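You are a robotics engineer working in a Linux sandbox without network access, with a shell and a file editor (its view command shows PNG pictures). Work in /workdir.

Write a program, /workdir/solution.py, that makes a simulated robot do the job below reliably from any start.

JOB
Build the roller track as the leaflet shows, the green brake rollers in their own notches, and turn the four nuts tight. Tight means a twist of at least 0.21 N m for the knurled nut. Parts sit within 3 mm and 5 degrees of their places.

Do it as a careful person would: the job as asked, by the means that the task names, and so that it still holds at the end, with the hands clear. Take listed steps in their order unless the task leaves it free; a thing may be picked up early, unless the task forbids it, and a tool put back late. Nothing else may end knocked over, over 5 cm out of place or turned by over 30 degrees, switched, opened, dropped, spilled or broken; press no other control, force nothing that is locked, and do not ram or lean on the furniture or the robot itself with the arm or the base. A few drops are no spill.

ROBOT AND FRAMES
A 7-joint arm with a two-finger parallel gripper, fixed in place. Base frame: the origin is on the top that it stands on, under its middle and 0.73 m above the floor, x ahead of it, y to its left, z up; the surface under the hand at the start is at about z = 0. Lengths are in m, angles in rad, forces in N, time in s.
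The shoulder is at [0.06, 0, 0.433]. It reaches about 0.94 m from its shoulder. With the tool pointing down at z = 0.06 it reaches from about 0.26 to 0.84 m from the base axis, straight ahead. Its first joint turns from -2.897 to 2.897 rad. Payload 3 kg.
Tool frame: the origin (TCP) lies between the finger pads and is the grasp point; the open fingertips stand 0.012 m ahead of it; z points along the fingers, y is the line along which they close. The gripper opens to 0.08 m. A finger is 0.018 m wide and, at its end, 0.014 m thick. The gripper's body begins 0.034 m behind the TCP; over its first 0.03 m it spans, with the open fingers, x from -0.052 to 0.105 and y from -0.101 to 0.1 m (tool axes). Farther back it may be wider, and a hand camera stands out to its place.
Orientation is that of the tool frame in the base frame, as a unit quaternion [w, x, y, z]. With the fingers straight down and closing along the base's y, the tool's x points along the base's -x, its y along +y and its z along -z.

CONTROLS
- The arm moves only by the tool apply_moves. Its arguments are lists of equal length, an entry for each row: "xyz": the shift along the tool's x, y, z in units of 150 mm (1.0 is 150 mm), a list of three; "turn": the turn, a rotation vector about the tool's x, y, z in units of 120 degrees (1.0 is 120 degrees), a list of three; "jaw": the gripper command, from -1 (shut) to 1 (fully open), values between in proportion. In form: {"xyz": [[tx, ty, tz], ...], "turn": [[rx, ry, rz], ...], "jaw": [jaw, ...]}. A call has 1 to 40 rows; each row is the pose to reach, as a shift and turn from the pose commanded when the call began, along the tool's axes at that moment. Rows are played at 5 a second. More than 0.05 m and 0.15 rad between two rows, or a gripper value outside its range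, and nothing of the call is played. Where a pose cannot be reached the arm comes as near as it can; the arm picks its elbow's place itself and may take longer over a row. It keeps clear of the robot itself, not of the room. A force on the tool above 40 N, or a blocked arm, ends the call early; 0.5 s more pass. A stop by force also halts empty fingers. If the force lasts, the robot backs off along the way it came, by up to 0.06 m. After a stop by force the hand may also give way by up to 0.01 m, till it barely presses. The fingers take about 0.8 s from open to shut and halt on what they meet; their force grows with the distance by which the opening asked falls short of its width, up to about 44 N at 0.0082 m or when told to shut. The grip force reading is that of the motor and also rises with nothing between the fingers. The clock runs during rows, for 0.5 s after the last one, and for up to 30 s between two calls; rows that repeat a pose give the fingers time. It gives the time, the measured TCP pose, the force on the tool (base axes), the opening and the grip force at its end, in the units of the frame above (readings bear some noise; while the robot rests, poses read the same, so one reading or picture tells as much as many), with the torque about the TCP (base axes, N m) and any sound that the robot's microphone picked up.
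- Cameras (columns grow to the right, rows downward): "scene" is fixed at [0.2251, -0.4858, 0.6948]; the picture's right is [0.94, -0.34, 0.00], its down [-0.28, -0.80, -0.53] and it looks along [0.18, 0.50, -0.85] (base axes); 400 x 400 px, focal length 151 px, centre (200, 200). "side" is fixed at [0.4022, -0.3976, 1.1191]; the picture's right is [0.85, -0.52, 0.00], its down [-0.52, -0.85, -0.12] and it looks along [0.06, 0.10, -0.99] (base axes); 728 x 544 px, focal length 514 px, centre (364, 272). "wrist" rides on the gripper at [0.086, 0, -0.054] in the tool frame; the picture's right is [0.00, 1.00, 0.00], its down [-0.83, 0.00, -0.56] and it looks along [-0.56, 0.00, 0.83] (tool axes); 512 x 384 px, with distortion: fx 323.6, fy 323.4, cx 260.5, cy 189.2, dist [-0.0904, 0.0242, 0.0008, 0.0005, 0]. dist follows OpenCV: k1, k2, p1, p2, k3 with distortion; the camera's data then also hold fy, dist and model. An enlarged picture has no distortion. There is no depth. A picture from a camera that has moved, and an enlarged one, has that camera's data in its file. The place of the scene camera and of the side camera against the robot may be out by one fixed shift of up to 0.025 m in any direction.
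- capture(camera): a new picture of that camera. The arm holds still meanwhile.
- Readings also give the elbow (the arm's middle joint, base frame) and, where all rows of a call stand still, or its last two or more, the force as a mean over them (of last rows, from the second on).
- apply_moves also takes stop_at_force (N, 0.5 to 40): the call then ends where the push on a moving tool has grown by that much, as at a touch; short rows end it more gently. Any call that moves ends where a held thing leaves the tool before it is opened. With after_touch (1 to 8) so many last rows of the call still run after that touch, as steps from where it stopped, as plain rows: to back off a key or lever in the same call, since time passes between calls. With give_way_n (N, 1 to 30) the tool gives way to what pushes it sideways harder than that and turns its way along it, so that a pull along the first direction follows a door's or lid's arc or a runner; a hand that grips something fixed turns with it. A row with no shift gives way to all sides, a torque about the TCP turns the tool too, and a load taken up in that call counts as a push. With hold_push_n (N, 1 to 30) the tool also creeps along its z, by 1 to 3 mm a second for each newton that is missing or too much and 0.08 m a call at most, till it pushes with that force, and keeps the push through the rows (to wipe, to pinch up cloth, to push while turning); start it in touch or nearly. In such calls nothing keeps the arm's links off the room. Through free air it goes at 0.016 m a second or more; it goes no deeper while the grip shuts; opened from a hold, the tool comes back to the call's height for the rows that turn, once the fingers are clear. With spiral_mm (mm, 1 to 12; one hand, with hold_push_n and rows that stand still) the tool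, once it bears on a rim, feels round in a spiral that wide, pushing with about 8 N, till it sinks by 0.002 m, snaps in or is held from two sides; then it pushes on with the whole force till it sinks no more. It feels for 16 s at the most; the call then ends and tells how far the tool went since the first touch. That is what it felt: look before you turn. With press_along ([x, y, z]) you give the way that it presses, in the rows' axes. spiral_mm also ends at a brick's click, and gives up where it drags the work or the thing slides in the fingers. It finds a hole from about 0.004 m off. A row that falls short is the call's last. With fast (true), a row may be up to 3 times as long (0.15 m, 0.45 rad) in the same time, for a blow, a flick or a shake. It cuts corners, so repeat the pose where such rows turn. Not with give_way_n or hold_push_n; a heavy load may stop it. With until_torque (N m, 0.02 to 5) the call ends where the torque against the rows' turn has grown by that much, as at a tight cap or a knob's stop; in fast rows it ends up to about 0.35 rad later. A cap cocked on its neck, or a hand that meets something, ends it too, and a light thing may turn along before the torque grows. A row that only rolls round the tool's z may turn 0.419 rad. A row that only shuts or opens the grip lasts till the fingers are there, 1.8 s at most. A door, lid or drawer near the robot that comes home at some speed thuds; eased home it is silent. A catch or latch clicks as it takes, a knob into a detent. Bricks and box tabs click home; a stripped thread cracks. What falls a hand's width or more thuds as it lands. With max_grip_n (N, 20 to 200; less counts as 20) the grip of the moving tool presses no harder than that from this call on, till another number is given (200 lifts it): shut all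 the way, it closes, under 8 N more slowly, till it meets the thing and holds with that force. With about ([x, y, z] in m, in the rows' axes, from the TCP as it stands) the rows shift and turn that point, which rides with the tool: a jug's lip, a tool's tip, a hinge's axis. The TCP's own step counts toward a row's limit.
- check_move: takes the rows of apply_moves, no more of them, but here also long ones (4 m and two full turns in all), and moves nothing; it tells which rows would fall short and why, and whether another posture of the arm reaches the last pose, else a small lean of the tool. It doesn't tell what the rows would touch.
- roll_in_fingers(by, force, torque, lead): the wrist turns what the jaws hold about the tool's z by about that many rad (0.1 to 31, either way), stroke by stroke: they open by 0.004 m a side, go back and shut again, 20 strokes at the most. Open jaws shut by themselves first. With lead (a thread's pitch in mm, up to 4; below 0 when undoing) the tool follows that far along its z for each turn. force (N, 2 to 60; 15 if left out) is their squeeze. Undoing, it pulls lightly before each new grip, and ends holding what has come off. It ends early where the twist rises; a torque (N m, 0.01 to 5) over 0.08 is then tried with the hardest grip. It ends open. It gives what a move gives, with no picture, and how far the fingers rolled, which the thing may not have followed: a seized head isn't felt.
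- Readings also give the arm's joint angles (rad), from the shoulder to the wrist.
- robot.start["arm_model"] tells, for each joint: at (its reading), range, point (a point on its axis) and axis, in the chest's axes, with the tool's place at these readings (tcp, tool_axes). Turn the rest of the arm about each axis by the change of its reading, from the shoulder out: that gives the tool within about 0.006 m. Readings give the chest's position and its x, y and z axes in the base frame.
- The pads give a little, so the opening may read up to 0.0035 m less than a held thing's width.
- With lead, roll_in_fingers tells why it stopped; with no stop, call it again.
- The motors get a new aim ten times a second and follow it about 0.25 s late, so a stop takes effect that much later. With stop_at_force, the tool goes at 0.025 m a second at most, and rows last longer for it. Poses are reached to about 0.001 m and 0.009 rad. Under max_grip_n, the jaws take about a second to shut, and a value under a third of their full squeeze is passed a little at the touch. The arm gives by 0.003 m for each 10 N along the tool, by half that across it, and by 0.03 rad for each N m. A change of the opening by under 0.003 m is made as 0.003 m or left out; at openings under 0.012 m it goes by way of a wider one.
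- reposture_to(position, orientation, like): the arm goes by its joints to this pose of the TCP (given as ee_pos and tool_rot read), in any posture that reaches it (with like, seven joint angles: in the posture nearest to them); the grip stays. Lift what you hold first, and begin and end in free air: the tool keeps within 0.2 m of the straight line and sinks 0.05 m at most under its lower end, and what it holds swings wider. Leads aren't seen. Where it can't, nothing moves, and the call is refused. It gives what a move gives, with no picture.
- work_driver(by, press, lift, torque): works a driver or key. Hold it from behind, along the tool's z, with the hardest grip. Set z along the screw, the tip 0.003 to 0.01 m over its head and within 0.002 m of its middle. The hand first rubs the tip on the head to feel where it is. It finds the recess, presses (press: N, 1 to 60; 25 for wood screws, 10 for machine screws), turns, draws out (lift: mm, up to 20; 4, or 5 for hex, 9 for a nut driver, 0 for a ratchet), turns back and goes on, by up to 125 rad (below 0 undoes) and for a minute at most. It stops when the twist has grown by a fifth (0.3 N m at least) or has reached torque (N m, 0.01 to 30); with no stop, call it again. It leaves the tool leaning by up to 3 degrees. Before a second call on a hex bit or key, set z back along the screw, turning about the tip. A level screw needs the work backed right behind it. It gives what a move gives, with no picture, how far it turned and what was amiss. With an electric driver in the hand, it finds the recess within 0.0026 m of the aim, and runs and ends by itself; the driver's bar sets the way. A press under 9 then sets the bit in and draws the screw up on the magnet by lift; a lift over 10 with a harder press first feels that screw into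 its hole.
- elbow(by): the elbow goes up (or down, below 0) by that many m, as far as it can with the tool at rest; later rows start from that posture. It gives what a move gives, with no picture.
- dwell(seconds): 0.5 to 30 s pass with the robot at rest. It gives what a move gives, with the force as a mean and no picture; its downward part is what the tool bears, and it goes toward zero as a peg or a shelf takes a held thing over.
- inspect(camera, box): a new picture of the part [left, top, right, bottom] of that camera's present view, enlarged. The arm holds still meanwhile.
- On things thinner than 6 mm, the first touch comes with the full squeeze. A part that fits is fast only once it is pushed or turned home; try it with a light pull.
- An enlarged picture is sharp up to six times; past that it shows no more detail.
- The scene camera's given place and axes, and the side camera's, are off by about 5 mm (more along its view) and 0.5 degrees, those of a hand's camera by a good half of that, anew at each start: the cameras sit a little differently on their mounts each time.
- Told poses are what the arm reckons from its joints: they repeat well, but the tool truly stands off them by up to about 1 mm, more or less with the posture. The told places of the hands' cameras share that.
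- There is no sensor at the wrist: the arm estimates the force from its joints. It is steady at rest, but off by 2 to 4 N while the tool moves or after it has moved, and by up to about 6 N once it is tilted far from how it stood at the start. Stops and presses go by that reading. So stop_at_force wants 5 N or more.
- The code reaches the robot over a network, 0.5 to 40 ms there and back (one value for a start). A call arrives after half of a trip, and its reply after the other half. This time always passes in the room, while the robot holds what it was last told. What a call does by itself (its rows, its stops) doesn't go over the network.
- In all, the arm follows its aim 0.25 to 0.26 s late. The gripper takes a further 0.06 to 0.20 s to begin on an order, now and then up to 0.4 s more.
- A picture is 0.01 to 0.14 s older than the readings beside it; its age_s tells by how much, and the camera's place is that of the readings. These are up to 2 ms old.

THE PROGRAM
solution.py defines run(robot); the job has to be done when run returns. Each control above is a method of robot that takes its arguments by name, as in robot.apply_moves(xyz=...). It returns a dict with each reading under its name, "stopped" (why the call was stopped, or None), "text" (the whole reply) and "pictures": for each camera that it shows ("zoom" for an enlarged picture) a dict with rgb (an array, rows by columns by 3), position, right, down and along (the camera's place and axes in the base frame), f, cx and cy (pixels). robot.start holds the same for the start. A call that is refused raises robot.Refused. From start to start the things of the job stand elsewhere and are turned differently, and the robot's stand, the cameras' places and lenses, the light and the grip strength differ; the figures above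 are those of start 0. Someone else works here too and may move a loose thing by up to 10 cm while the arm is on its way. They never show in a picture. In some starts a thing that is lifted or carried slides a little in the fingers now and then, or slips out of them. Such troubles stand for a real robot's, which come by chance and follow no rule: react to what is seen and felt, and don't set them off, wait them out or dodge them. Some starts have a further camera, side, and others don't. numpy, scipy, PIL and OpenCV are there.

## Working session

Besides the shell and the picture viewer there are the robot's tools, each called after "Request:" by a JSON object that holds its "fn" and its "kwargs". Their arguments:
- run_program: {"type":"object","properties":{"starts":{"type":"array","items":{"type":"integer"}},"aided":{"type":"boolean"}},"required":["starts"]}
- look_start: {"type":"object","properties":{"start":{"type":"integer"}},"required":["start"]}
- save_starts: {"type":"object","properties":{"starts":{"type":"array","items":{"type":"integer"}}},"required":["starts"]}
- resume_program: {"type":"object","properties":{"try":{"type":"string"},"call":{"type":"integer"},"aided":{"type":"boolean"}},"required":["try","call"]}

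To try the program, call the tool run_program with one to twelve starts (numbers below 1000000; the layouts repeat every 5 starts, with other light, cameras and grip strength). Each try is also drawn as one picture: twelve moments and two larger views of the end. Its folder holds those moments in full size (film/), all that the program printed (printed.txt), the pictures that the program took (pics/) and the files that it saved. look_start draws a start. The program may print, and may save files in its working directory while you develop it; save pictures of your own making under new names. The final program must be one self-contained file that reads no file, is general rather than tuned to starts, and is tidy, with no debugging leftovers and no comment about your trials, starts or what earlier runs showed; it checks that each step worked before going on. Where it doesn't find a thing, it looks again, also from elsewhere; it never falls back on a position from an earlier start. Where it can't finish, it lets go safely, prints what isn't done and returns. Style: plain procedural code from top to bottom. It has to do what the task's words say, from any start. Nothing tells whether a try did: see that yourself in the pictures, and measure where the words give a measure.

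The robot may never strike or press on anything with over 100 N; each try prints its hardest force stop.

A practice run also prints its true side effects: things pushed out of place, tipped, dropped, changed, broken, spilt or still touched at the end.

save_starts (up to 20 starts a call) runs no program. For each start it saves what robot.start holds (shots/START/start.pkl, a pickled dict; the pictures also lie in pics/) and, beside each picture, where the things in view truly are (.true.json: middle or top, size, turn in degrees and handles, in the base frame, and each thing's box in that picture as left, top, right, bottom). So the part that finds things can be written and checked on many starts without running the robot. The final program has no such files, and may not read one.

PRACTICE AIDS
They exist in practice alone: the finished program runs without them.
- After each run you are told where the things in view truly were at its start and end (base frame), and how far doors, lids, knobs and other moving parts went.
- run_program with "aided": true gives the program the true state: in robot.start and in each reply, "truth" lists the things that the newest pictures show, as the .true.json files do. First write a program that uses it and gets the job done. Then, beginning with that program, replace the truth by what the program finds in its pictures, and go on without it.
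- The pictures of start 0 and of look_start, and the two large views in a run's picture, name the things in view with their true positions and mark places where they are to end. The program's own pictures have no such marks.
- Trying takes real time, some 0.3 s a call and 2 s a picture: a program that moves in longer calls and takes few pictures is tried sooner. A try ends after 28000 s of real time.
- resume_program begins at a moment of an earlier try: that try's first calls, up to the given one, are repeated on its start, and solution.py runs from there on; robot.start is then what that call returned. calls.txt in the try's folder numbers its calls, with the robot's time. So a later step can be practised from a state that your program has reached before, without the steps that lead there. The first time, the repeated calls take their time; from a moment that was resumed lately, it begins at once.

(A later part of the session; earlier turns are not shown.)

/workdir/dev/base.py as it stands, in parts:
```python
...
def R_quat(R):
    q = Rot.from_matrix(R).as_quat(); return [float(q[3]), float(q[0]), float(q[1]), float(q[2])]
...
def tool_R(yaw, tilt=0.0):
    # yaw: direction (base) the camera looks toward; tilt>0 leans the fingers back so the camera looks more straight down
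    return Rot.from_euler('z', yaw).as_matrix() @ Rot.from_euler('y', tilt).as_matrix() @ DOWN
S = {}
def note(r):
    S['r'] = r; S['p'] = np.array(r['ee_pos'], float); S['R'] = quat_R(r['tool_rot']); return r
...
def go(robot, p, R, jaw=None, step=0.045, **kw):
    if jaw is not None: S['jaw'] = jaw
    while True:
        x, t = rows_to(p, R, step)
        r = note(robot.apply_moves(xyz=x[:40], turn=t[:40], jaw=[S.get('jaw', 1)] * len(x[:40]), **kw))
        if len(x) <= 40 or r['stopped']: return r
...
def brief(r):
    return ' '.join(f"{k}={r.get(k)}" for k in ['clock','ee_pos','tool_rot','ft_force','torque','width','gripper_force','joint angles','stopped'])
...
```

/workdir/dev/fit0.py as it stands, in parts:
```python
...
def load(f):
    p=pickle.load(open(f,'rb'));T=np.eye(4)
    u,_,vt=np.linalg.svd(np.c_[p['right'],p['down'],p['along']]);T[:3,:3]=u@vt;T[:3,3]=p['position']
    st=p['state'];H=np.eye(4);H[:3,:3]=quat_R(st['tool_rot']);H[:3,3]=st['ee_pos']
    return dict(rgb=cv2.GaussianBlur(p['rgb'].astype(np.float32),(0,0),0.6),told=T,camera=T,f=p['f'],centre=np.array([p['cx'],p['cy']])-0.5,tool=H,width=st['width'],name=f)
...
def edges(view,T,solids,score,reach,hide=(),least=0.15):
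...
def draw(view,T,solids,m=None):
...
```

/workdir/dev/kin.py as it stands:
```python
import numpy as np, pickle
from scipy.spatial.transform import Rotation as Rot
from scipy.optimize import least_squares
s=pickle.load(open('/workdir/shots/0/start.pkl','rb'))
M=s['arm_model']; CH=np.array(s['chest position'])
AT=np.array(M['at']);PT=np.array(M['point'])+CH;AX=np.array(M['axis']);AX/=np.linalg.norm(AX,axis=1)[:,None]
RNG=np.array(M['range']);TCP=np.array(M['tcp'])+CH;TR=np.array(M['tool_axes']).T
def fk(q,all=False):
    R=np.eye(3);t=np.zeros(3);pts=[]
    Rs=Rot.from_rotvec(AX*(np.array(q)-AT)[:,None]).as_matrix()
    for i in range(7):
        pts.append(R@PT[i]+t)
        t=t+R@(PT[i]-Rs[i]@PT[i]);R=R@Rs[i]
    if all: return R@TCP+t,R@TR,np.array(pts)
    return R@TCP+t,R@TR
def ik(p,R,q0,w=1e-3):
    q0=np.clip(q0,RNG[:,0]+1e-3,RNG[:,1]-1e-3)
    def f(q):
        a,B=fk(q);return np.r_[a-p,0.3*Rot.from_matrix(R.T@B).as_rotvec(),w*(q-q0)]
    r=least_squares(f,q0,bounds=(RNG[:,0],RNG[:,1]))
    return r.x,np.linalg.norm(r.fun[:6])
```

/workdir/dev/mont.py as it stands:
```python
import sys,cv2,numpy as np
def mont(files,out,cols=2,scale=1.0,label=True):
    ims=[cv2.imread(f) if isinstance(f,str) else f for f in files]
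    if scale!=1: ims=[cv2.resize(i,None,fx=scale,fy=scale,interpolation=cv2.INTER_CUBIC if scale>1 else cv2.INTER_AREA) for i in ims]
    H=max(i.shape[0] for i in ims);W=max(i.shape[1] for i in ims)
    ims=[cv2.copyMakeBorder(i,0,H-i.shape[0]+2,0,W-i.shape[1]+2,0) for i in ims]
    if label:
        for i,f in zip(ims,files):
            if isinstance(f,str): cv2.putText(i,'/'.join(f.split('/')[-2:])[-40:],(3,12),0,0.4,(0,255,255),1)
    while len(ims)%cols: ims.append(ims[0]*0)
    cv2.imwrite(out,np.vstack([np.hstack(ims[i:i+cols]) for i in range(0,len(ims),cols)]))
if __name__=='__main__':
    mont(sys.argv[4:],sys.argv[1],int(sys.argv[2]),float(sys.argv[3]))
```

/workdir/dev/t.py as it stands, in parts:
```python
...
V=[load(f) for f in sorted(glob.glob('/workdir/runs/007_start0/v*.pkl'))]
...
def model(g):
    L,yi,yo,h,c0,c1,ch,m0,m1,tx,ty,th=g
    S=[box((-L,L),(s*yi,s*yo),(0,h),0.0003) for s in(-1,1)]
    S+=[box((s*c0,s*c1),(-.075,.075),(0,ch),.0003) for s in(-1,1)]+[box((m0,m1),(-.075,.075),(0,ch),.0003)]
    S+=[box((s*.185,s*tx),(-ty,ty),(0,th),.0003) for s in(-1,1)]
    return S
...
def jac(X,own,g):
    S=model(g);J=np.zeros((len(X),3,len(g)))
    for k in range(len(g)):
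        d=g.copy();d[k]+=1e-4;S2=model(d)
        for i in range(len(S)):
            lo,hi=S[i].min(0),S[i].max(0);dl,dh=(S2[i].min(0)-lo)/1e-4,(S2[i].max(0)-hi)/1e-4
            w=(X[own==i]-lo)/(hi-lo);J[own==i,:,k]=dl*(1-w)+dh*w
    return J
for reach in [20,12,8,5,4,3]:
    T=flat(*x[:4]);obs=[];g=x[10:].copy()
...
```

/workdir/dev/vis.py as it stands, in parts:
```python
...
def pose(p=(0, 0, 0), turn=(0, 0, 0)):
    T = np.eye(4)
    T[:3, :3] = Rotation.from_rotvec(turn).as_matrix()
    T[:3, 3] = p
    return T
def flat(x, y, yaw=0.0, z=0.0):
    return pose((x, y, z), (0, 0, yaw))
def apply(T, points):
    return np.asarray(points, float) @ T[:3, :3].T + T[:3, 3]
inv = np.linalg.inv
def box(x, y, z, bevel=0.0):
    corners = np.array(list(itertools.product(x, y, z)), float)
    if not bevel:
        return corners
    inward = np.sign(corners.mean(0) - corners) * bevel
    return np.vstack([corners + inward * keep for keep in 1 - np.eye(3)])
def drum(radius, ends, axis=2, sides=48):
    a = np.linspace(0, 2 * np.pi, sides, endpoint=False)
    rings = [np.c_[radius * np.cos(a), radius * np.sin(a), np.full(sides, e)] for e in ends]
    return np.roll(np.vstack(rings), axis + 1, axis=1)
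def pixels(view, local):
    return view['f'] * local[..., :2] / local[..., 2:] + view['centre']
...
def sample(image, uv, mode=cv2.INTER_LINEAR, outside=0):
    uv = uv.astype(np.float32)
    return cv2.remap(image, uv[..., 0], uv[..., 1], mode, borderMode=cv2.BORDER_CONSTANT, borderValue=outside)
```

View /workdir/v/a.png

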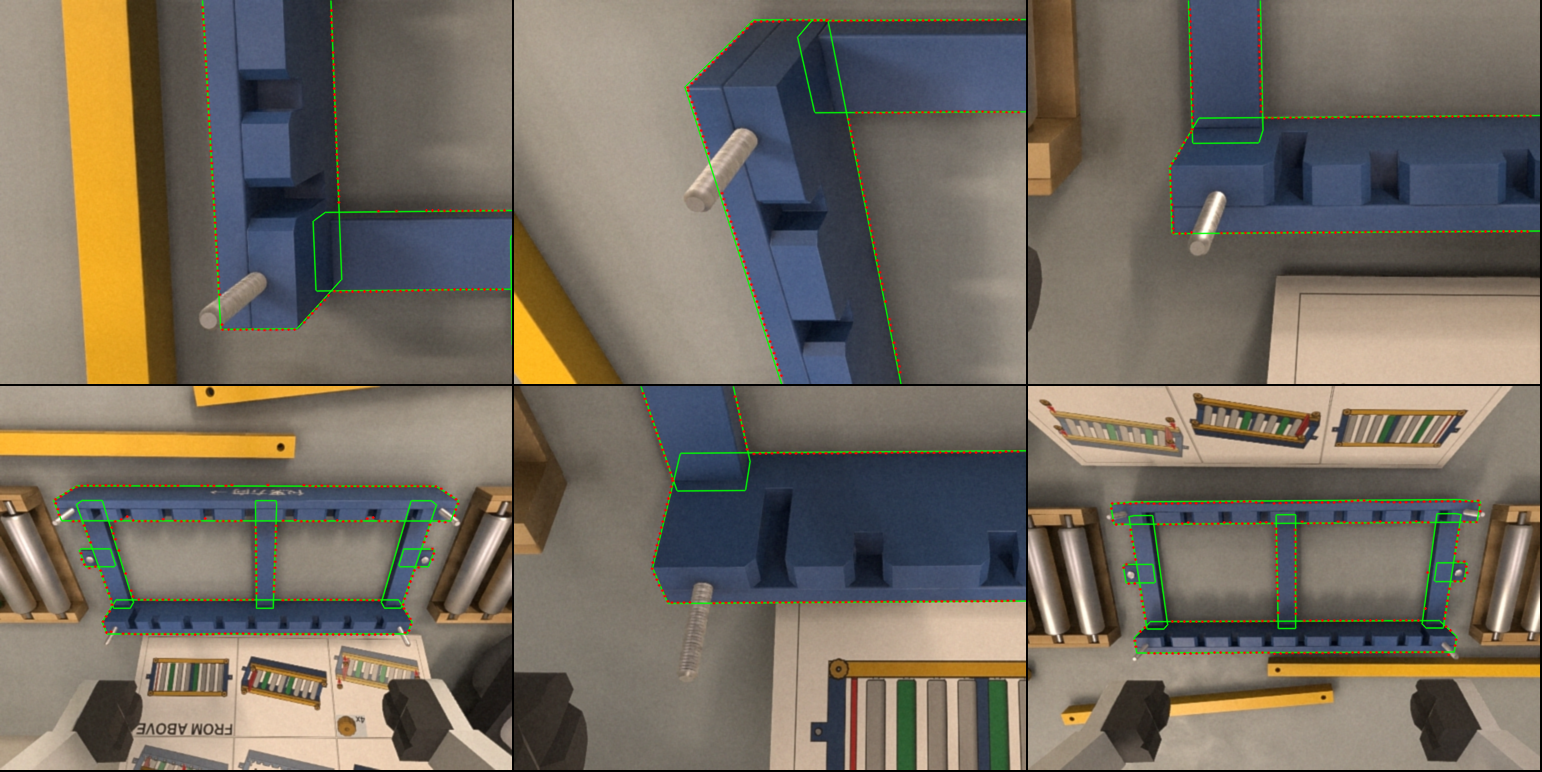

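```bash
cd /workdir/dev; cat > t2.py <<'EOF'
exec(open('t.py').read().split('for reach')[0])
x=pickle.load(open('x0.pkl','rb'))
for v in V[::3]:
    M=inv(v['tool'])@v['told']
    print(v['name'][-9:],(v['told'][:3,3]-apply(v['tool'],[.086,0,-.054]))*1e3,Rotation.from_matrix(M[:3,:3]).as_euler('ZYX'),v['f'],v['centre'])
T=flat(*x[:4]);obs=[];g=x[10:].copy()
for v in V:
    v['camera']=v['told']@pose(x[4:7],x[7:10])
    X,m,n,own,N=edges(v,T,model(g),(-1,0,1),4);obs.append((X,m,n,jac(X,own,g)))
Mr=Rotation.from_matrix([(inv(v['tool'])@v['told'])[:3,:3] for v in V]).mean().as_matrix();print(Mr)
for mode in ['told','tool']:
  for free in [[0,0,0,0],[1,1,1,0],[1,1,1,1]]:
    def res(x):
        T=flat(*x[:4]);out=[];e=x[-4:]*free
        for v,(X,m,n,J) in zip(V,obs):
            C=v['told'].copy()
            if mode=='tool': C[:3,3]=v['tool'][:3,3]+C[:3,:3]@Mr.T@[.086,0,-.054]
            P=apply(inv(C@pose(x[4:7],x[7:10]))@T,X+J@(x[10:-4]-g))
            out.append((((pixels(dict(v,f=v['f']*(1+e[3])),P)+e[:2]*1e3-m)*n).sum(1)+e[2]*1e3)*P[:,2]/v['f']*1e3)
        return np.concatenate(out)
    r=least_squares(res,np.r_[x,0,0,0,0],loss='cauchy',f_scale=.3,x_scale=1e-3)
    print(mode,free,r.x[:4],r.x[4:10]*1e3,r.x[-4:]*1e3,np.median(np.abs(r.fun)).round(3),r.cost.round(1));print('   ',dict(zip(names,(r.x[10:]*1e3).round(2).tolist())))
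EOF
python3 t2.py
```

```text
v00_0.pkl [-0.9014  0.2259 -0.3859] [ 1.5701  0.0006 -0.5946] 766.3 [552.9 123.6]
v01_0.pkl [-0.9     0.492  -0.4999] [ 1.572   0.0008 -0.5962] 767.5 [571.9 216.2]
v02_0.pkl [-0.7953  0.3912 -0.2141] [ 1.5705  0.0034 -0.5968] 767.7 [326.  469.5]
v03_0.pkl [-0.9051  0.3236 -0.1682] [ 1.5719  0.0027 -0.5973] 770.6 [212.9 469.8]
v04_a.pkl [-0.9072  0.1449 -0.5429] [ 1.5719  0.0021 -0.5976] 299.7 [260.6 189.1]
v05_a.pkl [-0.7344  0.1045 -0.6578] [ 1.5721  0.0014 -0.598 ] 299.7 [260.6 189.1]
v06_a.pkl [-0.592   0.5474 -0.3714] [ 1.5718 -0.0023 -0.5993] 299.7 [260.6 189.1]
v07_a.pkl [-0.8337  0.4207 -0.3335] [ 1.5719 -0.0007 -0.5974] 299.7 [260.6 189.1]
v10_a.pkl [-0.4875  0.4759 -0.3686] [ 1.5743 -0.001  -0.596 ] 299.7 [260.6 189.1]
v11_a.pkl [-1.1024  0.4675 -0.547 ] [ 1.5727 -0.     -0.5974] 299.7 [260.6 189.1]
[[-0.001  -0.827  -0.5622]
 [ 1.     -0.0013  0.0001]
 [-0.0008 -0.5622  0.827 ]]
told [0, 0, 0, 0] [ 0.4735 -0.2042  0.0007 -0.0006] [ 0.1756 -3.0663  5.7329 -1.9927 -1.8354  3.0966] [ 6461.1205 11756.9217 11622.9983 10499.972 ] 0.184 170.7
    {'L': 200.01, 'yi': 70.02, 'yo': 91.76, 'h': 45.64, 'cx0': 176.48, 'cx1': 199.74, 'ch': 12.88, 'mx0': -21.95, 'mx1': 1.49, 'tabx': 222.06, 'taby': 12.1, 'tabh': 4.48}
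told [1, 1, 1, 0] [ 0.4735 -0.2042  0.0006 -0.0005] [ 0.1612 -3.2158  5.7314 -2.7227 -1.7162  3.142 ] [    0.0436     0.1138     0.1813 41911.5877] 0.18 166.8
    {'L': 199.97, 'yi': 70.12, 'yo': 91.71, 'h': 45.47, 'cx0': 176.54, 'cx1': 199.69, 'ch': 12.71, 'mx0': -21.8, 'mx1': 1.39, 'tabx': 221.99, 'taby': 11.97, 'tabh': 4.35}
told [1, 1, 1, 1] [ 0.4735 -0.2042  0.0007 -0.0004] [ 0.1438 -3.1451  6.4626 -2.504  -1.7119  3.1955] [ 0.0302  0.0981  0.2371 -3.5294] 0.176 164.3
    {'L': 199.94, 'yi': 70.19, 'yo': 91.67, 'h': 45.47, 'cx0': 176.59, 'cx1': 199.69, 'ch': 12.75, 'mx0': -21.74, 'mx1': 1.35, 'tabx': 221.98, 'taby': 11.93, 'tabh': 4.39}
tool [0, 0, 0, 0] [ 0.4745 -0.2047  0.0007  0.0001] [-0.023  -3.0239  5.2926 -1.9191 -1.5836  2.9107] [18.2202 20.899  20.7696 20.5313] 0.173 164.2
    {'L': 200.04, 'yi': 70.04, 'yo': 91.7, 'h': 45.84, 'cx0': 176.55, 'cx1': 199.8, 'ch': 12.87, 'mx0': -21.9, 'mx1': 1.48, 'tabx': 222.08, 'taby': 12.1, 'tabh': 4.52}
tool [1, 1, 1, 0] [ 0.4745 -0.2047  0.0006  0.0001] [-0.0345 -3.2081  5.3342 -2.8158 -1.4963  2.945 ] [ 0.0295  0.1476  0.1601 40.7651] 0.168 160.8
    {'L': 199.99, 'yi': 70.13, 'yo': 91.64, 'h': 45.72, 'cx0': 176.6, 'cx1': 199.75, 'ch': 12.75, 'mx0': -21.75, 'mx1': 1.39, 'tabx': 222.01, 'taby': 11.97, 'tabh': 4.45}
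tool [1, 1, 1, 1] [ 0.4745 -0.2047  0.0007  0.0002] [-0.0525 -3.1243  6.0205 -2.5518 -1.4804  2.9712] [ 0.0181  0.1252  0.2281 -3.415 ] 0.172 158.4
    {'L': 199.98, 'yi': 70.19, 'yo': 91.61, 'h': 45.68, 'cx0': 176.64, 'cx1': 199.75, 'ch': 12.72, 'mx0': -21.69, 'mx1': 1.34, 'tabx': 222.02, 'taby': 11.92, 'tabh': 4.4}
```

```bash
cd /workdir/dev; cat > t3.py <<'EOF'
exec(open('t.py').read().split('for reach')[0])
x=pickle.load(open('x0.pkl','rb'))
g=np.array([.2,.070,.0918,.046,.1763,.2,.013,-.022,.0017,.222,.012,.0045])
def local(v):
    v['camera']=v['told']@pose(x[4:7],x[7:10]);T=flat(*x[:4])
    X,m,n,own,N=edges(v,T,model(g),(-1,0,1),5)
    def f(d):
        P=apply(inv(v['camera'])@T@pose(d[:3],d[3:]),X);return np.r_[((pixels(v,P)-m)*n).sum(1)*P[:,2]/v['f']*1e3,d[:3]*500,d[3:]*300]
    d=least_squares(f,np.zeros(6),loss='cauchy',f_scale=.2,x_scale=1e-3).x
    return T@pose(d[:3],d[3:])
def rect(v,T,o,a,b,na,nb,s=8):
    A,B=np.meshgrid(np.arange(na*s)/s/1e3,np.arange(nb*s)/s/1e3)
    P=np.array(o)/1e3+A[...,None]*a+B[...,None]*b
    im=sample(v['rgb'],pixels(v,apply(inv(v['camera'])@T,P)))
    im=np.ascontiguousarray(np.clip(im[...,::-1]*1.5,0,255).astype(np.uint8))
    for k in range(0,na,2): cv2.line(im,(k*s,0),(k*s,12 if k%10==0 else 5),(0,255,255),1)
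    for k in range(0,na,10): cv2.putText(im,str(int(np.dot(o,a)+k)),(k*s+2,24),0,.4,(0,255,255))
    for k in range(0,nb,2): cv2.line(im,(0,k*s),(12 if k%10==0 else 5,k*s),(0,255,255),1)
    for k in range(10,nb,10): cv2.putText(im,str(int(np.dot(o,b)+k)),(14,k*s+4),0,.4,(0,255,255))
    return im
D={v['name'][-9:-4]:v for v in V};T={k:local(v) for k,v in D.items()}
X,Y,Z=np.eye(3)
if __name__=='__main__':
  mont([rect(D['v02_1'],T['v02_1'],(110,60,46),X,Y,96,40),rect(D['v05_1'],T['v05_1'],(110,70,50),X,-Z,96,50),rect(D['v03_1'],T['v03_1'],(-200,60,46),X,Y,96,40),rect(D['v03_1'],T['v03_1'],(-200,70,50),X,-Z,96,50),
   rect(D['v02_0'],T['v02_0'],(110,-100,46),X,Y,96,40),rect(D['v03_0'],T['v03_0'],(-200,-100,46),X,Y,96,40)],'/workdir/v/a.png',2)
  def tri(*obs):
    A=np.zeros((3,3));b=np.zeros(3)
    for k,uv in obs:
        v=D[k];C=inv(T[k])@v['camera'];d=C[:3,:3]@np.r_[(np.array(uv)-v['centre'])/v['f'],1];d/=np.linalg.norm(d)
        M=np.eye(3)-np.outer(d,d);A+=M;b+=M@C[:3,3]
    return np.linalg.solve(A,b)*1e3
  mont([f'/workdir/runs/007_start0/{k}.png' for k in ['v00_0','v05_0','v06_0','v01_0','v03_0','v07_1']],'/workdir/v/b.png',3,label=False)
EOF
python3 t3.py
```

```text
(no output)
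```

View /workdir/v/a.png

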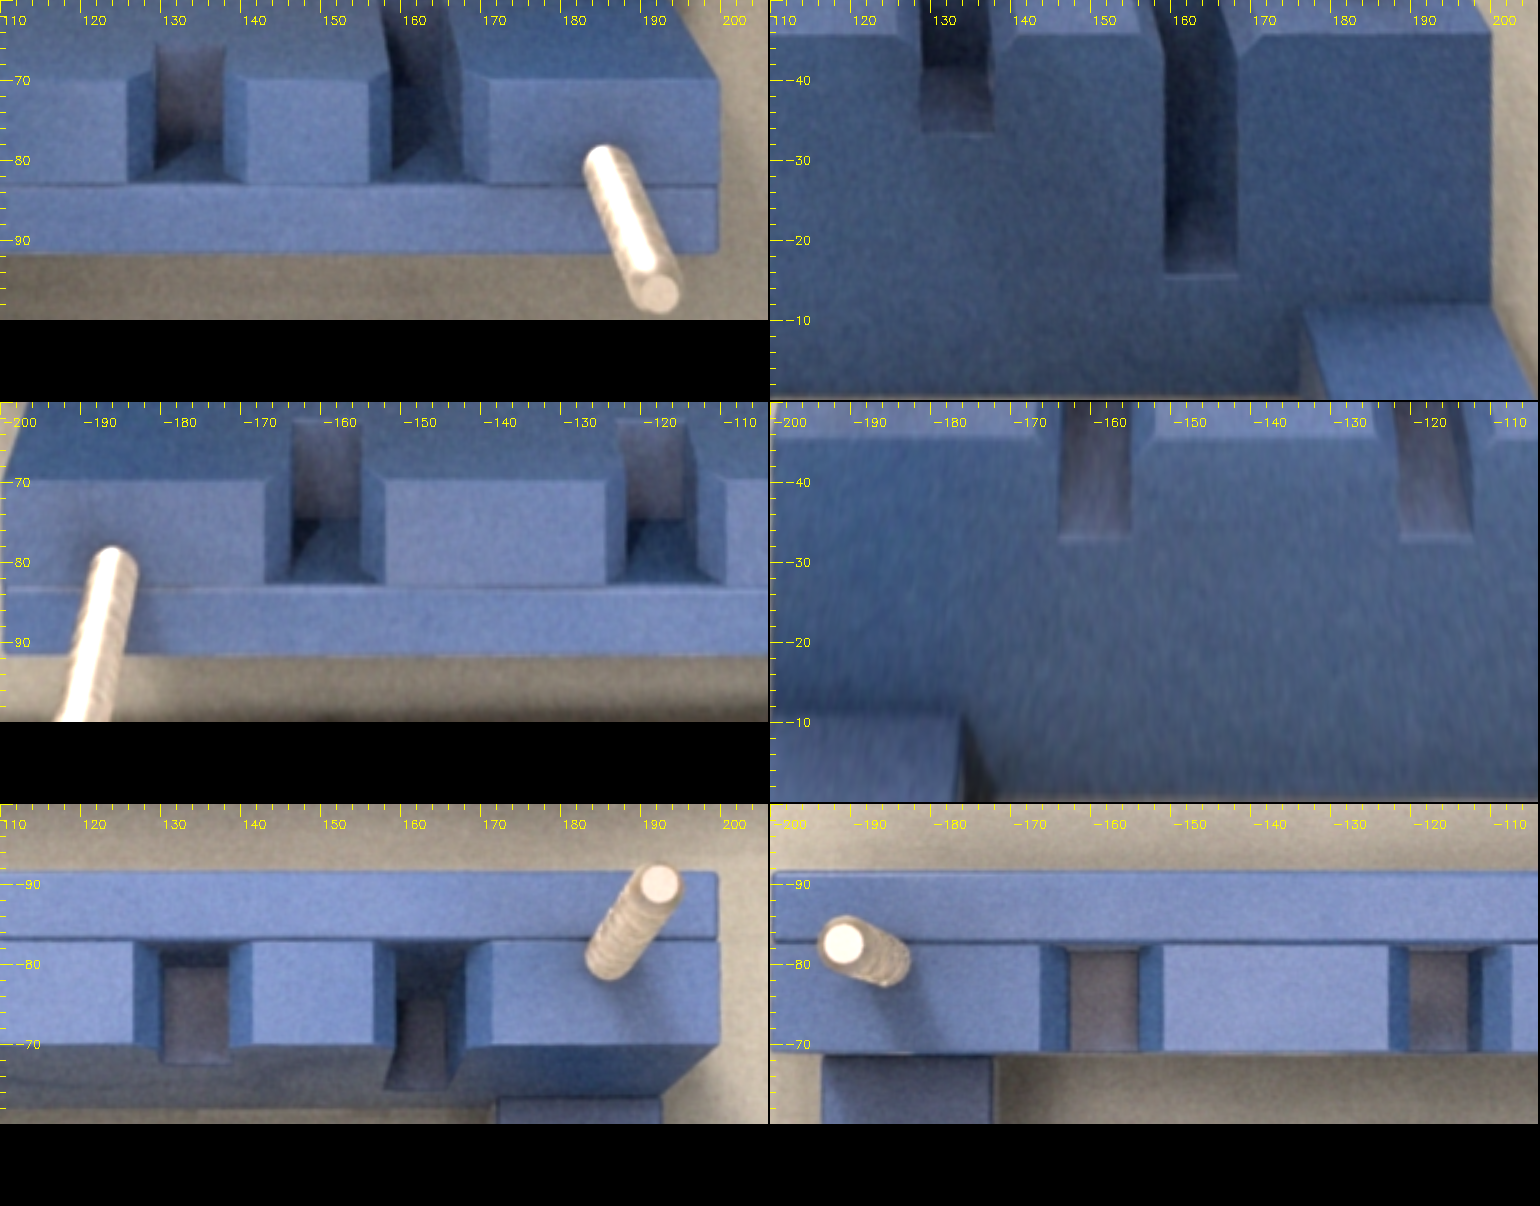

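View /workdir/v/b.png

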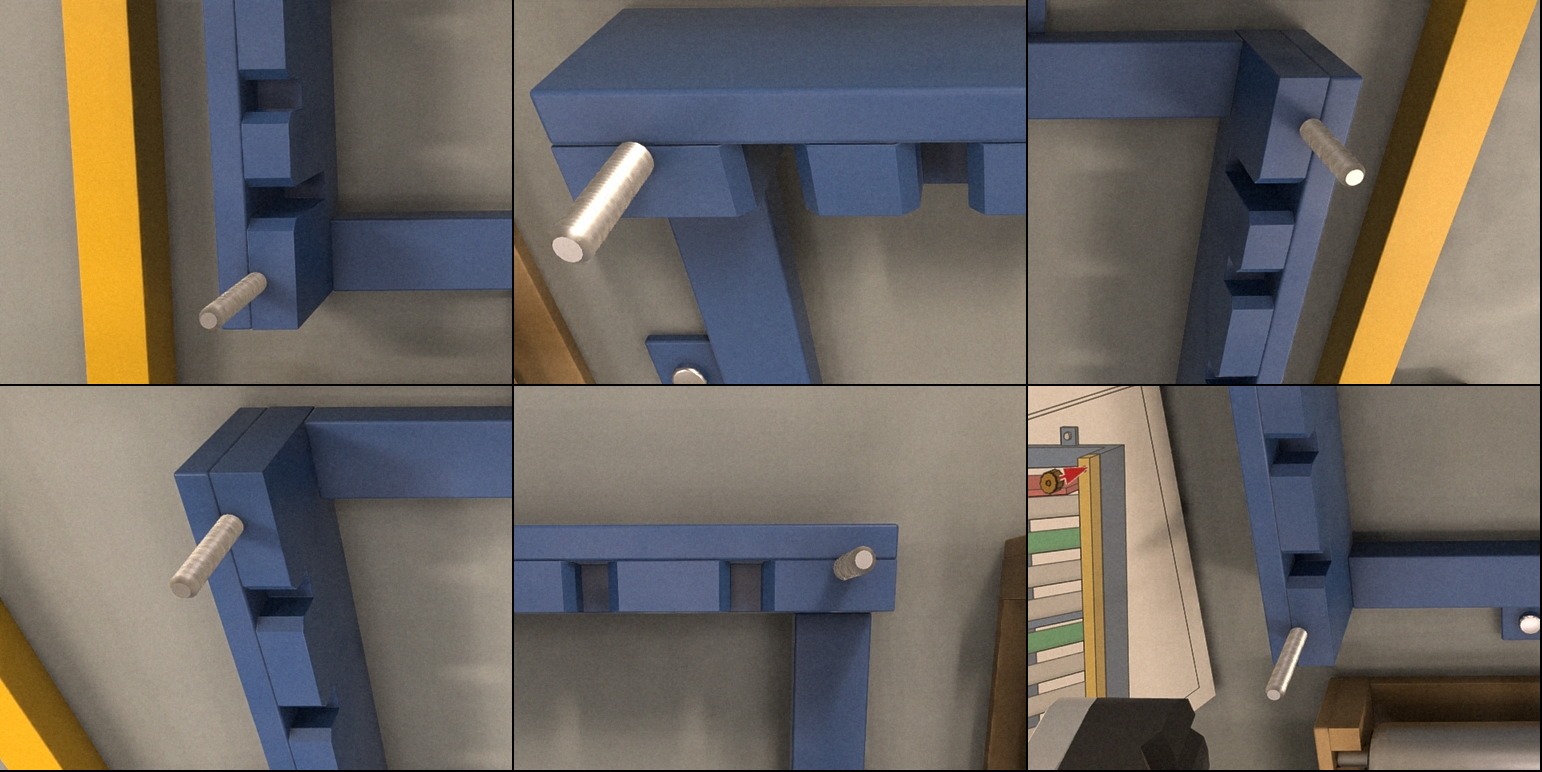

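```bash
cd /workdir
cd dev; cat > t4.py <<'EOF'
from fit0 import *
from mont import mont
x=pickle.load(open('x0.pkl','rb'))
def ld(n):
    v=load('/workdir/runs/'+n+'.pkl');v['camera']=v['told']@pose(x[4:7],x[7:10]);v['camera'][:3,3]+=[.0009,-.0004,.0004];return v
def fitdims(V,model,g,score,names,reaches=(14,8,5,4),hide=(),prior=30,least=.15):
    g=np.array(g,float);g0=g.copy()
    for reach in reaches:
        obs=[];S=model(g)
        for v in V:
            X,m,n,own,N=edges(v,np.eye(4),S,score,reach,hide,least)
            J=np.zeros((len(X),3,len(g)))
            for k in range(len(g)):
                d=g.copy();d[k]+=1e-4;S2=model(d)
                for i in range(len(S)):
                    lo,hi=S[i].min(0),S[i].max(0);dl,dh=(S2[i].min(0)-lo)/1e-4,(S2[i].max(0)-hi)/1e-4
                    w=(X[own==i]-lo)/(hi-lo);J[own==i,:,k]=dl*(1-w)+dh*w
            obs.append((X,m,n,J))
        def res(y):
            out=[(y-g0)*prior]
            for v,(X,m,n,J) in zip(V,obs):
                P=apply(inv(v['camera']),X+J@(y-g));out.append(((pixels(v,P)-m)*n).sum(1)*P[:,2]/v['f']*1e3)
            return np.concatenate(out)
        r=least_squares(res,g,loss='cauchy',f_scale=reach/10,x_scale=1e-3);g=r.x
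    print(dict(zip(names.split(),(g*1e3).round(1).tolist())),np.median(np.abs(r.fun)).round(2),len(r.fun))
    return [draw(v,np.eye(4),model(g),o[1]) for v,o in zip(V,obs)]
if __name__=='__main__':
    a='004_start0/';b='007_start0/'
    out=[]
    V=[ld(a+k) for k in['stop_z0','stop2_z0','stand_z0']]
    out+=fitdims(V,lambda g:[box((g[0]-g[2],g[0]+g[2]),(g[1]-g[3],g[1]+g[3]),(.005,g[4]),.0005),box((g[0]-g[2],g[0]+g[2]),(g[1]-g[5],g[1]+g[5]),(g[7],g[6]),.0005)],[-.045,-.25,.004,.067,.071,.0815,.035,.005],(1,-1,0),'x y t half top ear eartop bot',hide=[(np.eye(4),[box((-.06,-.03),(-.305,-.195),(0,.025))])])
    V=[ld(a+k) for k in['trayB_z0','trayB_z1']]+[ld(b+k) for k in ['v02_a','v11_a']]
    out+=fitdims(V,lambda g:[drum(g[0],(g[2]-g[1],g[2]+g[1]),1)+[xx+g[3],0,g[4]] for xx in(.737,.783,.829)]+[drum(g[5],(g[2]-g[6],g[2]+g[6]),1)+[xx+g[3],0,g[4]] for xx in(.737,.783,.829)],[.013,.067,-.208,0,.026,.004,.081],(-1,0,1),'r half y dx z ra la')
    V=[ld(b+k) for k in ['v02_a','v11_a','v00_a','v09_a','v08_a']]
    out+=fitdims(V,lambda g:[box((g[0],g[1]),(g[2]+s*g[3],g[2]+s*g[4]),(0,g[5])) for s in(-1,1)]+[box((g[0],g[1]),(g[2]-.08,g[2]+.08),(0,g[6]))],[.714,.898,-.208,.07,.09,.03,.006],(1,0,-1),'x0 x1 y yi yo h floor',hide=[(np.eye(4),[box((.72,.89),(-.275,-.141),(.013,.039))])])[:2]
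    mont(out,'/workdir/v/a.png',3)
EOF
python3 t4.py
```

```text
{'x': -45.2, 'y': -249.9, 't': 3.7, 'half': 67.6, 'top': 71.0, 'ear': 81.5, 'eartop': 34.4, 'bot': 5.2} 0.11 196
{'r': 12.8, 'half': 66.0, 'y': -207.3, 'dx': -0.8, 'z': 26.1, 'ra': 2.7, 'la': 80.9} 0.19 573
{'x0': 717.1, 'x1': 897.9, 'y': -207.5, 'yi': 70.0, 'yo': 88.5, 'h': 30.6, 'floor': 6.0} 0.21 255
```

View /workdir/v/a.png

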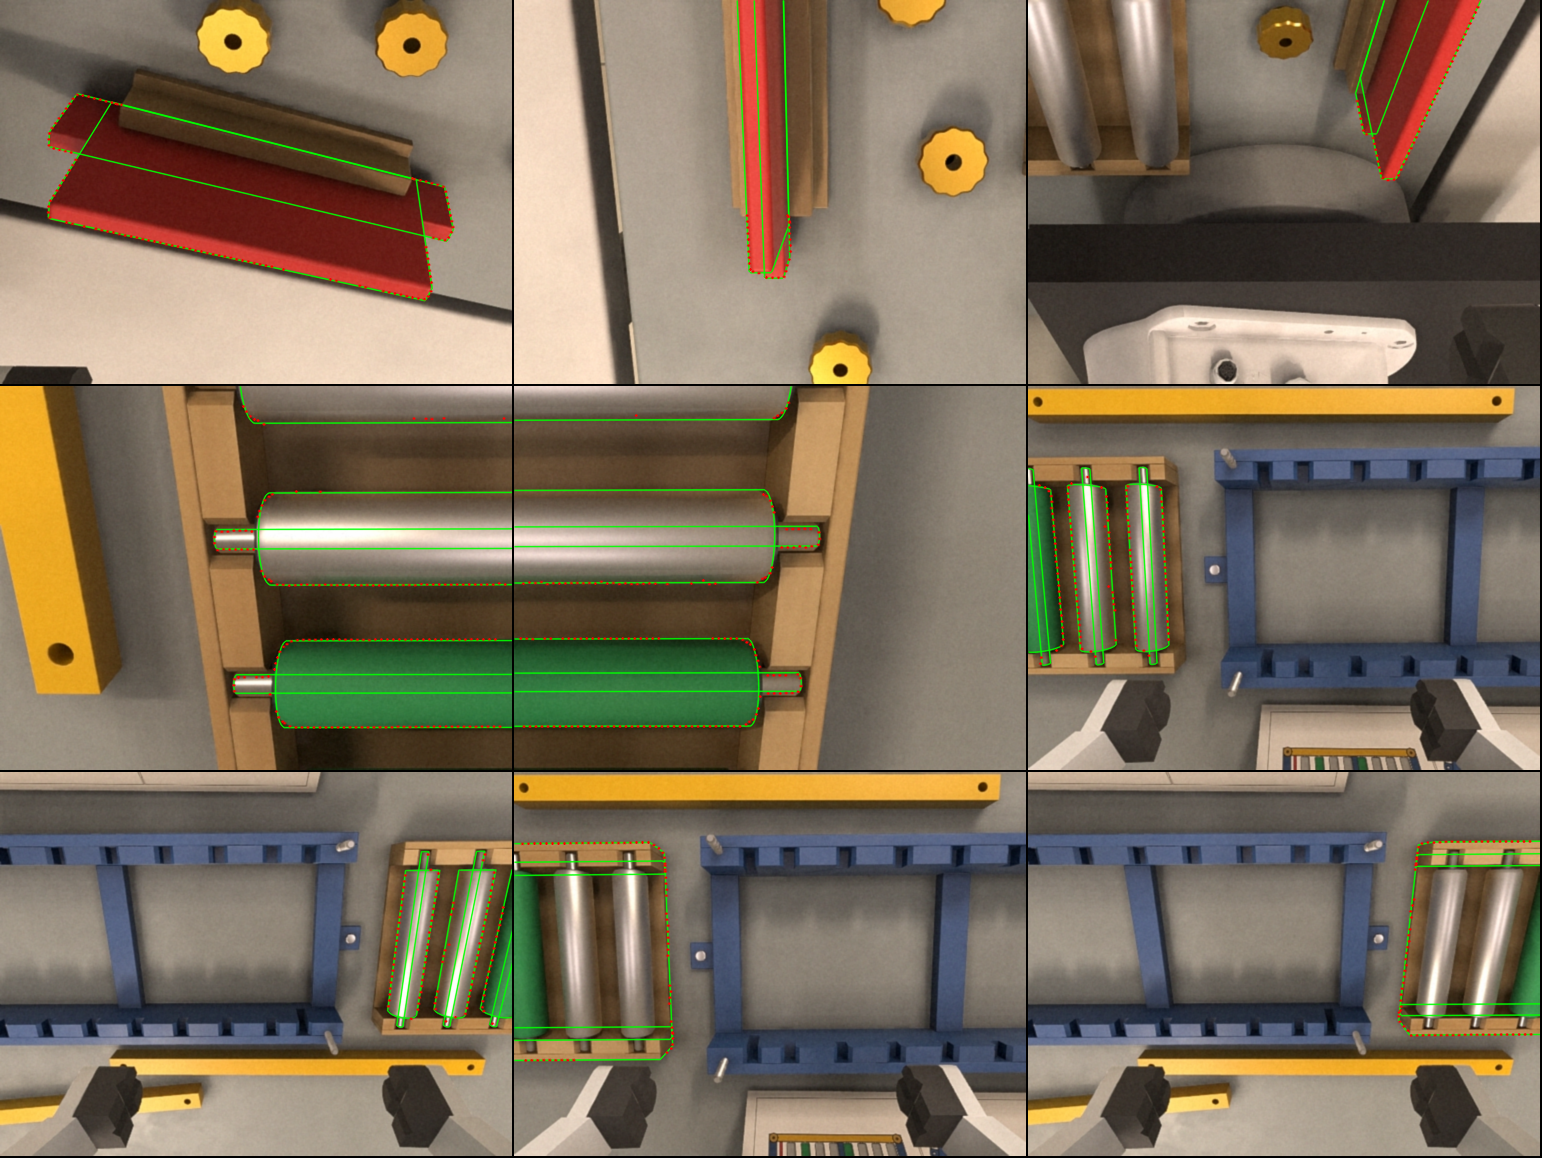

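```bash
cd /workdir
cd dev; cat > t5.py <<'EOF'
from kin import *
from base import tool_R
np.set_printoptions(precision=2,suppress=True)
rng=np.random.default_rng(0)
for p,lean in [((0.009,-0.142,0.018),-0.3),((0.02,-0.26,0.12),-0.3)]:
  print(p,lean)
  sols=[]
  for j5 in np.arange(-2.8,2.9,0.4):
    for k in range(8):
        q0=np.array([rng.uniform(-2.8,0),rng.uniform(0,1),rng.uniform(-1.5,1.5),2.7,j5,rng.uniform(-.5,1),rng.uniform(-3.5,2)])
        R=tool_R(np.pi/2,lean)
        def f(q):
            a,B=fk(q);return np.r_[a-p,0.3*Rot.from_matrix(R.T@B).as_rotvec(),0.1*(q[4]-j5)]
        r=least_squares(f,q0,bounds=(RNG[:,0],RNG[:,1]),max_nfev=40)
        if r.cost<1e-8 and r.x[1]>-0.3 and not any(np.abs(s-r.x).max()<0.05 for s in sols):
            sols.append(r.x);print(r.x,'wrist',fk(r.x,True)[2][5],'elbow',fk(r.x,True)[2][3])
EOF
python3 t5.py
```

```text
(0.009, -0.142, 0.018) -0.3
[-1.74  0.83 -0.15  2.52 -2.8  -0.08 -0.63] wrist [-0.04 -0.27  0.19] elbow [-0.   -0.28  0.59]
[-1.81  0.81 -0.2   2.59 -2.4  -0.04 -1.15] wrist [-0.07 -0.24  0.21] elbow [-0.02 -0.27  0.59]
[-2.14  0.74 -0.05  2.71 -2.    0.15 -1.72] wrist [-0.08 -0.19  0.22] elbow [-0.09 -0.23  0.61]
[-1.44  0.86 -0.45  2.92 -0.8  -0.38 -2.65] wrist [-0.03 -0.13  0.24] elbow [ 0.06 -0.29  0.58]
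[-1.58  0.8  -0.27  2.97 -0.4  -0.33 -3.01] wrist [-0.   -0.12  0.24] elbow [ 0.04 -0.28  0.6 ]
[-1.7   0.77 -0.08  2.99 -0.   -0.32 -3.34] wrist [ 0.03 -0.12  0.24] elbow [ 0.02 -0.28  0.6 ]
[-1.27  0.79 -0.11  2.71  2.    0.15  1.33] wrist [ 0.09 -0.22  0.21] elbow [ 0.14 -0.27  0.6 ]
[-1.59  0.82  0.04  2.59  2.4  -0.04  0.76] wrist [ 0.07 -0.26  0.2 ] elbow [ 0.06 -0.29  0.59]
[-1.67  0.84 -0.    2.53  2.8  -0.08  0.24] wrist [ 0.03 -0.28  0.19] elbow [ 0.03 -0.29  0.58]
(0.02, -0.26, 0.12) -0.3
[-1.38  0.62 -0.38  2.35 -2.8  -0.53 -0.48] wrist [-0.02 -0.4   0.29] elbow [ 0.08 -0.25  0.65]
[-2.67  0.33  0.74  2.85 -0.8   0.46 -2.7 ] wrist [-0.02 -0.24  0.34] elbow [-0.06 -0.12  0.71]
[-2.11  0.23  0.3   2.89 -0.4   0.35 -2.98] wrist [ 0.01 -0.24  0.34] elbow [ 0.01 -0.14  0.72]
[-1.52  0.21 -0.16  2.91 -0.    0.33 -3.26] wrist [ 0.03 -0.24  0.34] elbow [ 0.05 -0.15  0.73]
[-1.02  0.26 -0.54  2.89  0.4   0.35 -3.54] wrist [ 0.05 -0.24  0.34] elbow [ 0.1  -0.15  0.72]
[-1.89  0.6   0.26  2.35  2.8  -0.53  0.25] wrist [ 0.04 -0.4   0.29] elbow [ 0.   -0.24  0.65]
```

```bash
cd /workdir; cat > dev/e6.py <<'EOF'
import re
def run(robot):
    note(robot.start)
    go(robot, [S['p'][0], S['p'][1], 0.38], tool_R(0))
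    go(robot, [0.4, -0.3, 0.3], tool_R(0), jaw=0)
    def chk(tag, p, R):
        d = S['R'].T @ (np.array(p) - S['p']); w = Rot.from_matrix(S['R'].T @ R).as_rotvec()
        n = 20
        t = robot.check_move(xyz=[list(d * k / n / .15) for k in range(1, n + 1)], turn=[list(w * k / n / np.radians(120)) for k in range(1, n + 1)], jaw=[0] * n)['text']
        t = t.replace('would fall short: ', '').replace('no clear posture reaches the last pose from here', 'NOPOST').replace("the arm would meet the robot's body", 'BODY')
        print(tag, t[t.find('('):] if '(' in t else t)
    def rep(p, R, like):
        try: r = note(robot.reposture_to(position=list(p), orientation=R_quat(R), like=like)); print(brief(r))
        except robot.Refused as e: print('refused', e)
    go(robot, [0.2, -0.38, 0.2], tool_R(0.6))
    for like in ([-1.6, 0.4, 0, 2.8, 0, 0.3, -3.2], [-1.6, 0.7, 0, 2.5, -2.4, -0.1, -1.1], [-1.6, 0.7, 0, 2.5, 2.4, -0.1, .7]):
        rep([0.02, -0.24, 0.12], tool_R(np.pi / 2, -0.15), like)
        for yaw in [90, 110]:
            for a in [0, 0.2, 0.3, 0.4, 0.5, 0.6]:
                chk(f'yaw {yaw} lean {a}', [0.009, -0.146, 0.018], tool_R(np.radians(yaw), -a))
        for y in [-0.16, -0.175, -0.19, -0.207]:
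            for a in [0, 0.2, 0.4]:
                chk(f'y {y} lean {a}', [0.009, y, 0.016], tool_R(np.pi / 2, -a))
EOF
cat dev/base.py dev/e6.py > solution.py
```

```text
(no output)
```

Request:
{"fn": "run_program", "kwargs": {"starts": [3]}}

```text
start 3: the program ran to its end; ended at 19 s after 78 calls; force stops 0; side effects: none; picture: runs/008_start3/film.png
truly, at the start (base frame, m): steel roller middle [0.213, -0.208, 0.026], turned 0.0 degrees; steel roller middle [0.783, -0.208, 0.026], turned 0.0 degrees; steel roller middle [0.121, -0.208, 0.026], turned 0.0 degrees; green brake roller middle [0.829, -0.208, 0.026], turned 0.0 degrees; steel roller middle [0.737, -0.208, 0.026], turned 0.0 degrees; steel roller middle [0.075, -0.208, 0.026], turned 0.0 degrees; green brake roller middle [0.875, -0.208, 0.026], turned 0.0 degrees; steel roller middle [0.167, -0.208, 0.026], turned 0.0 degrees; end stop middle [-0.045, -0.25, 0.038], turned 0.0 degrees; guide rail middle [0.254, -0.381, 0.009], turned 9.0 degrees; guide rail middle [0.689, -0.389, 0.009], turned 13.0 degrees; knurled nut middle [0.02, -0.406, 0.009], turned -85.0 degrees; knurled nut middle [-0.005, -0.29, 0.009], turned -92.0 degrees; knurled nut middle [0.023, -0.207, 0.009], turned -111.0 degrees; knurled nut middle [0.009, -0.142, 0.009], turned -52.0 degrees; track leaflet middle [0.399, 0.074, 0.133], turned 8.0 degrees
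truly, at the end (base frame, m): steel roller middle [0.213, -0.208, 0.026], turned 0.0 degrees; steel roller middle [0.783, -0.208, 0.026], turned 0.0 degrees; steel roller middle [0.121, -0.208, 0.026], turned 0.0 degrees; green brake roller middle [0.829, -0.208, 0.026], turned 0.0 degrees; steel roller middle [0.737, -0.208, 0.026], turned 0.0 degrees; steel roller middle [0.075, -0.208, 0.026], turned 0.0 degrees; green brake roller middle [0.875, -0.208, 0.026], turned 0.0 degrees; steel roller middle [0.167, -0.208, 0.026], turned 0.0 degrees; end stop middle [-0.045, -0.25, 0.038], turned 0.0 degrees; guide rail middle [0.254, -0.381, 0.009], turned 9.0 degrees; guide rail middle [0.689, -0.389, 0.009], turned 13.0 degrees; knurled nut middle [0.02, -0.406, 0.009], turned -85.0 degrees; knurled nut middle [-0.005, -0.29, 0.009], turned -92.0 degrees; knurled nut middle [0.023, -0.207, 0.009], turned -111.0 degrees; knurled nut middle [0.009, -0.142, 0.009], turned -52.0 degrees
ow 14: BODY; short by 0.009 m and 0.017 rad; NOPOST)
yaw 90 lean 0.2 (row 15: BODY; short by 0.006 m and 0.0 rad; NOPOST; it does with the tool turned by [0.524, 0.0, 0.0] rad about the base axes)
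yaw 90 lean 0.3 (row 16: BODY; short by 0.007 m and 0.0 rad; NOPOST; it does with the tool turned by [0.524, 0.0, 0.0] rad about the base axes)
yaw 90 lean 0.4 (row 17: BODY; short by 0.006 m and 0.017 rad; NOPOST; it does with the tool turned by [0.262, 0.0, 0.0] rad about the base axes)
yaw 90 lean 0.5 (row 18: BODY; short by 0.003 m and 0.0 rad; NOPOST; it does with the tool turned by [0.192, 0.157, 0.087] rad about the base axes)
yaw 90 lean 0.6 (row 20: BODY; short by 0.005 m and 0.017 rad; NOPOST; it does with the tool turned by [0.192, 0.157, 0.105] rad about the base axes)
yaw 110 lean 0 (row 14: BODY; short by 0.01 m and 0.017 rad; NOPOST)
yaw 110 lean 0.2 (row 15: BODY; short by 0.008 m and 0.017 rad; NOPOST; it does with the tool turned by [0.489, 0.175, 0.0] rad about the base axes)
yaw 110 lean 0.3 (row 15: BODY; short by 0.003 m and 0.017 rad; NOPOST; it does with the tool turned by [0.489, 0.175, 0.0] rad about the base axes)
yaw 110 lean 0.4 (row 16: BODY; short by 0.004 m and 0.017 rad; NOPOST; it does with the tool turned by [0.489, 0.175, 0.0] rad about the base axes)
yaw 110 lean 0.5 (row 17: BODY; short by 0.003 m and 0.017 rad; NOPOST; it does with the tool turned by [0.244, 0.087, 0.0] rad about the base axes)
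yaw 110 lean 0.6 (row 19: BODY; short by 0.007 m and 0.035 rad; NOPOST; it does with the tool turned by [0.122, 0.209, 0.105] rad about the base axes)
y -0.16 lean 0 (row 16: BODY; short by 0.008 m and 0.017 rad; NOPOST; it does with the tool turned by [0.524, 0.0, 0.0] rad about the base axes)
y -0.16 lean 0.2 (row 18: BODY; short by 0.009 m and 0.0 rad; NOPOST; it does with the tool turned by [0.262, 0.0, 0.0] rad about the base axes)
y -0.16 lean 0.4 (row 20: BODY; short by 0.003 m and 0.0 rad; NOPOST; it does with the tool turned by [0.192, 0.175, 0.07] rad about the base axes)
y -0.175 lean 0 (row 19: BODY; short by 0.008 m and 0.017 rad; NOPOST; it does with the tool turned by [0.192, 0.192, 0.0] rad about the base axes)
y -0.175 lean 0.2 every row is in reach
y -0.175 lean 0.4 every row is in reach
y -0.19 lean 0 every row is in reach
y -0.19 lean 0.2 every row is in reach
y -0.19 lean 0.4 every row is in reach
y -0.207 lean 0 every row is in reach
y -0.207 lean 0.2 every row is in reach
y -0.207 lean 0.4 every row is in reach
```

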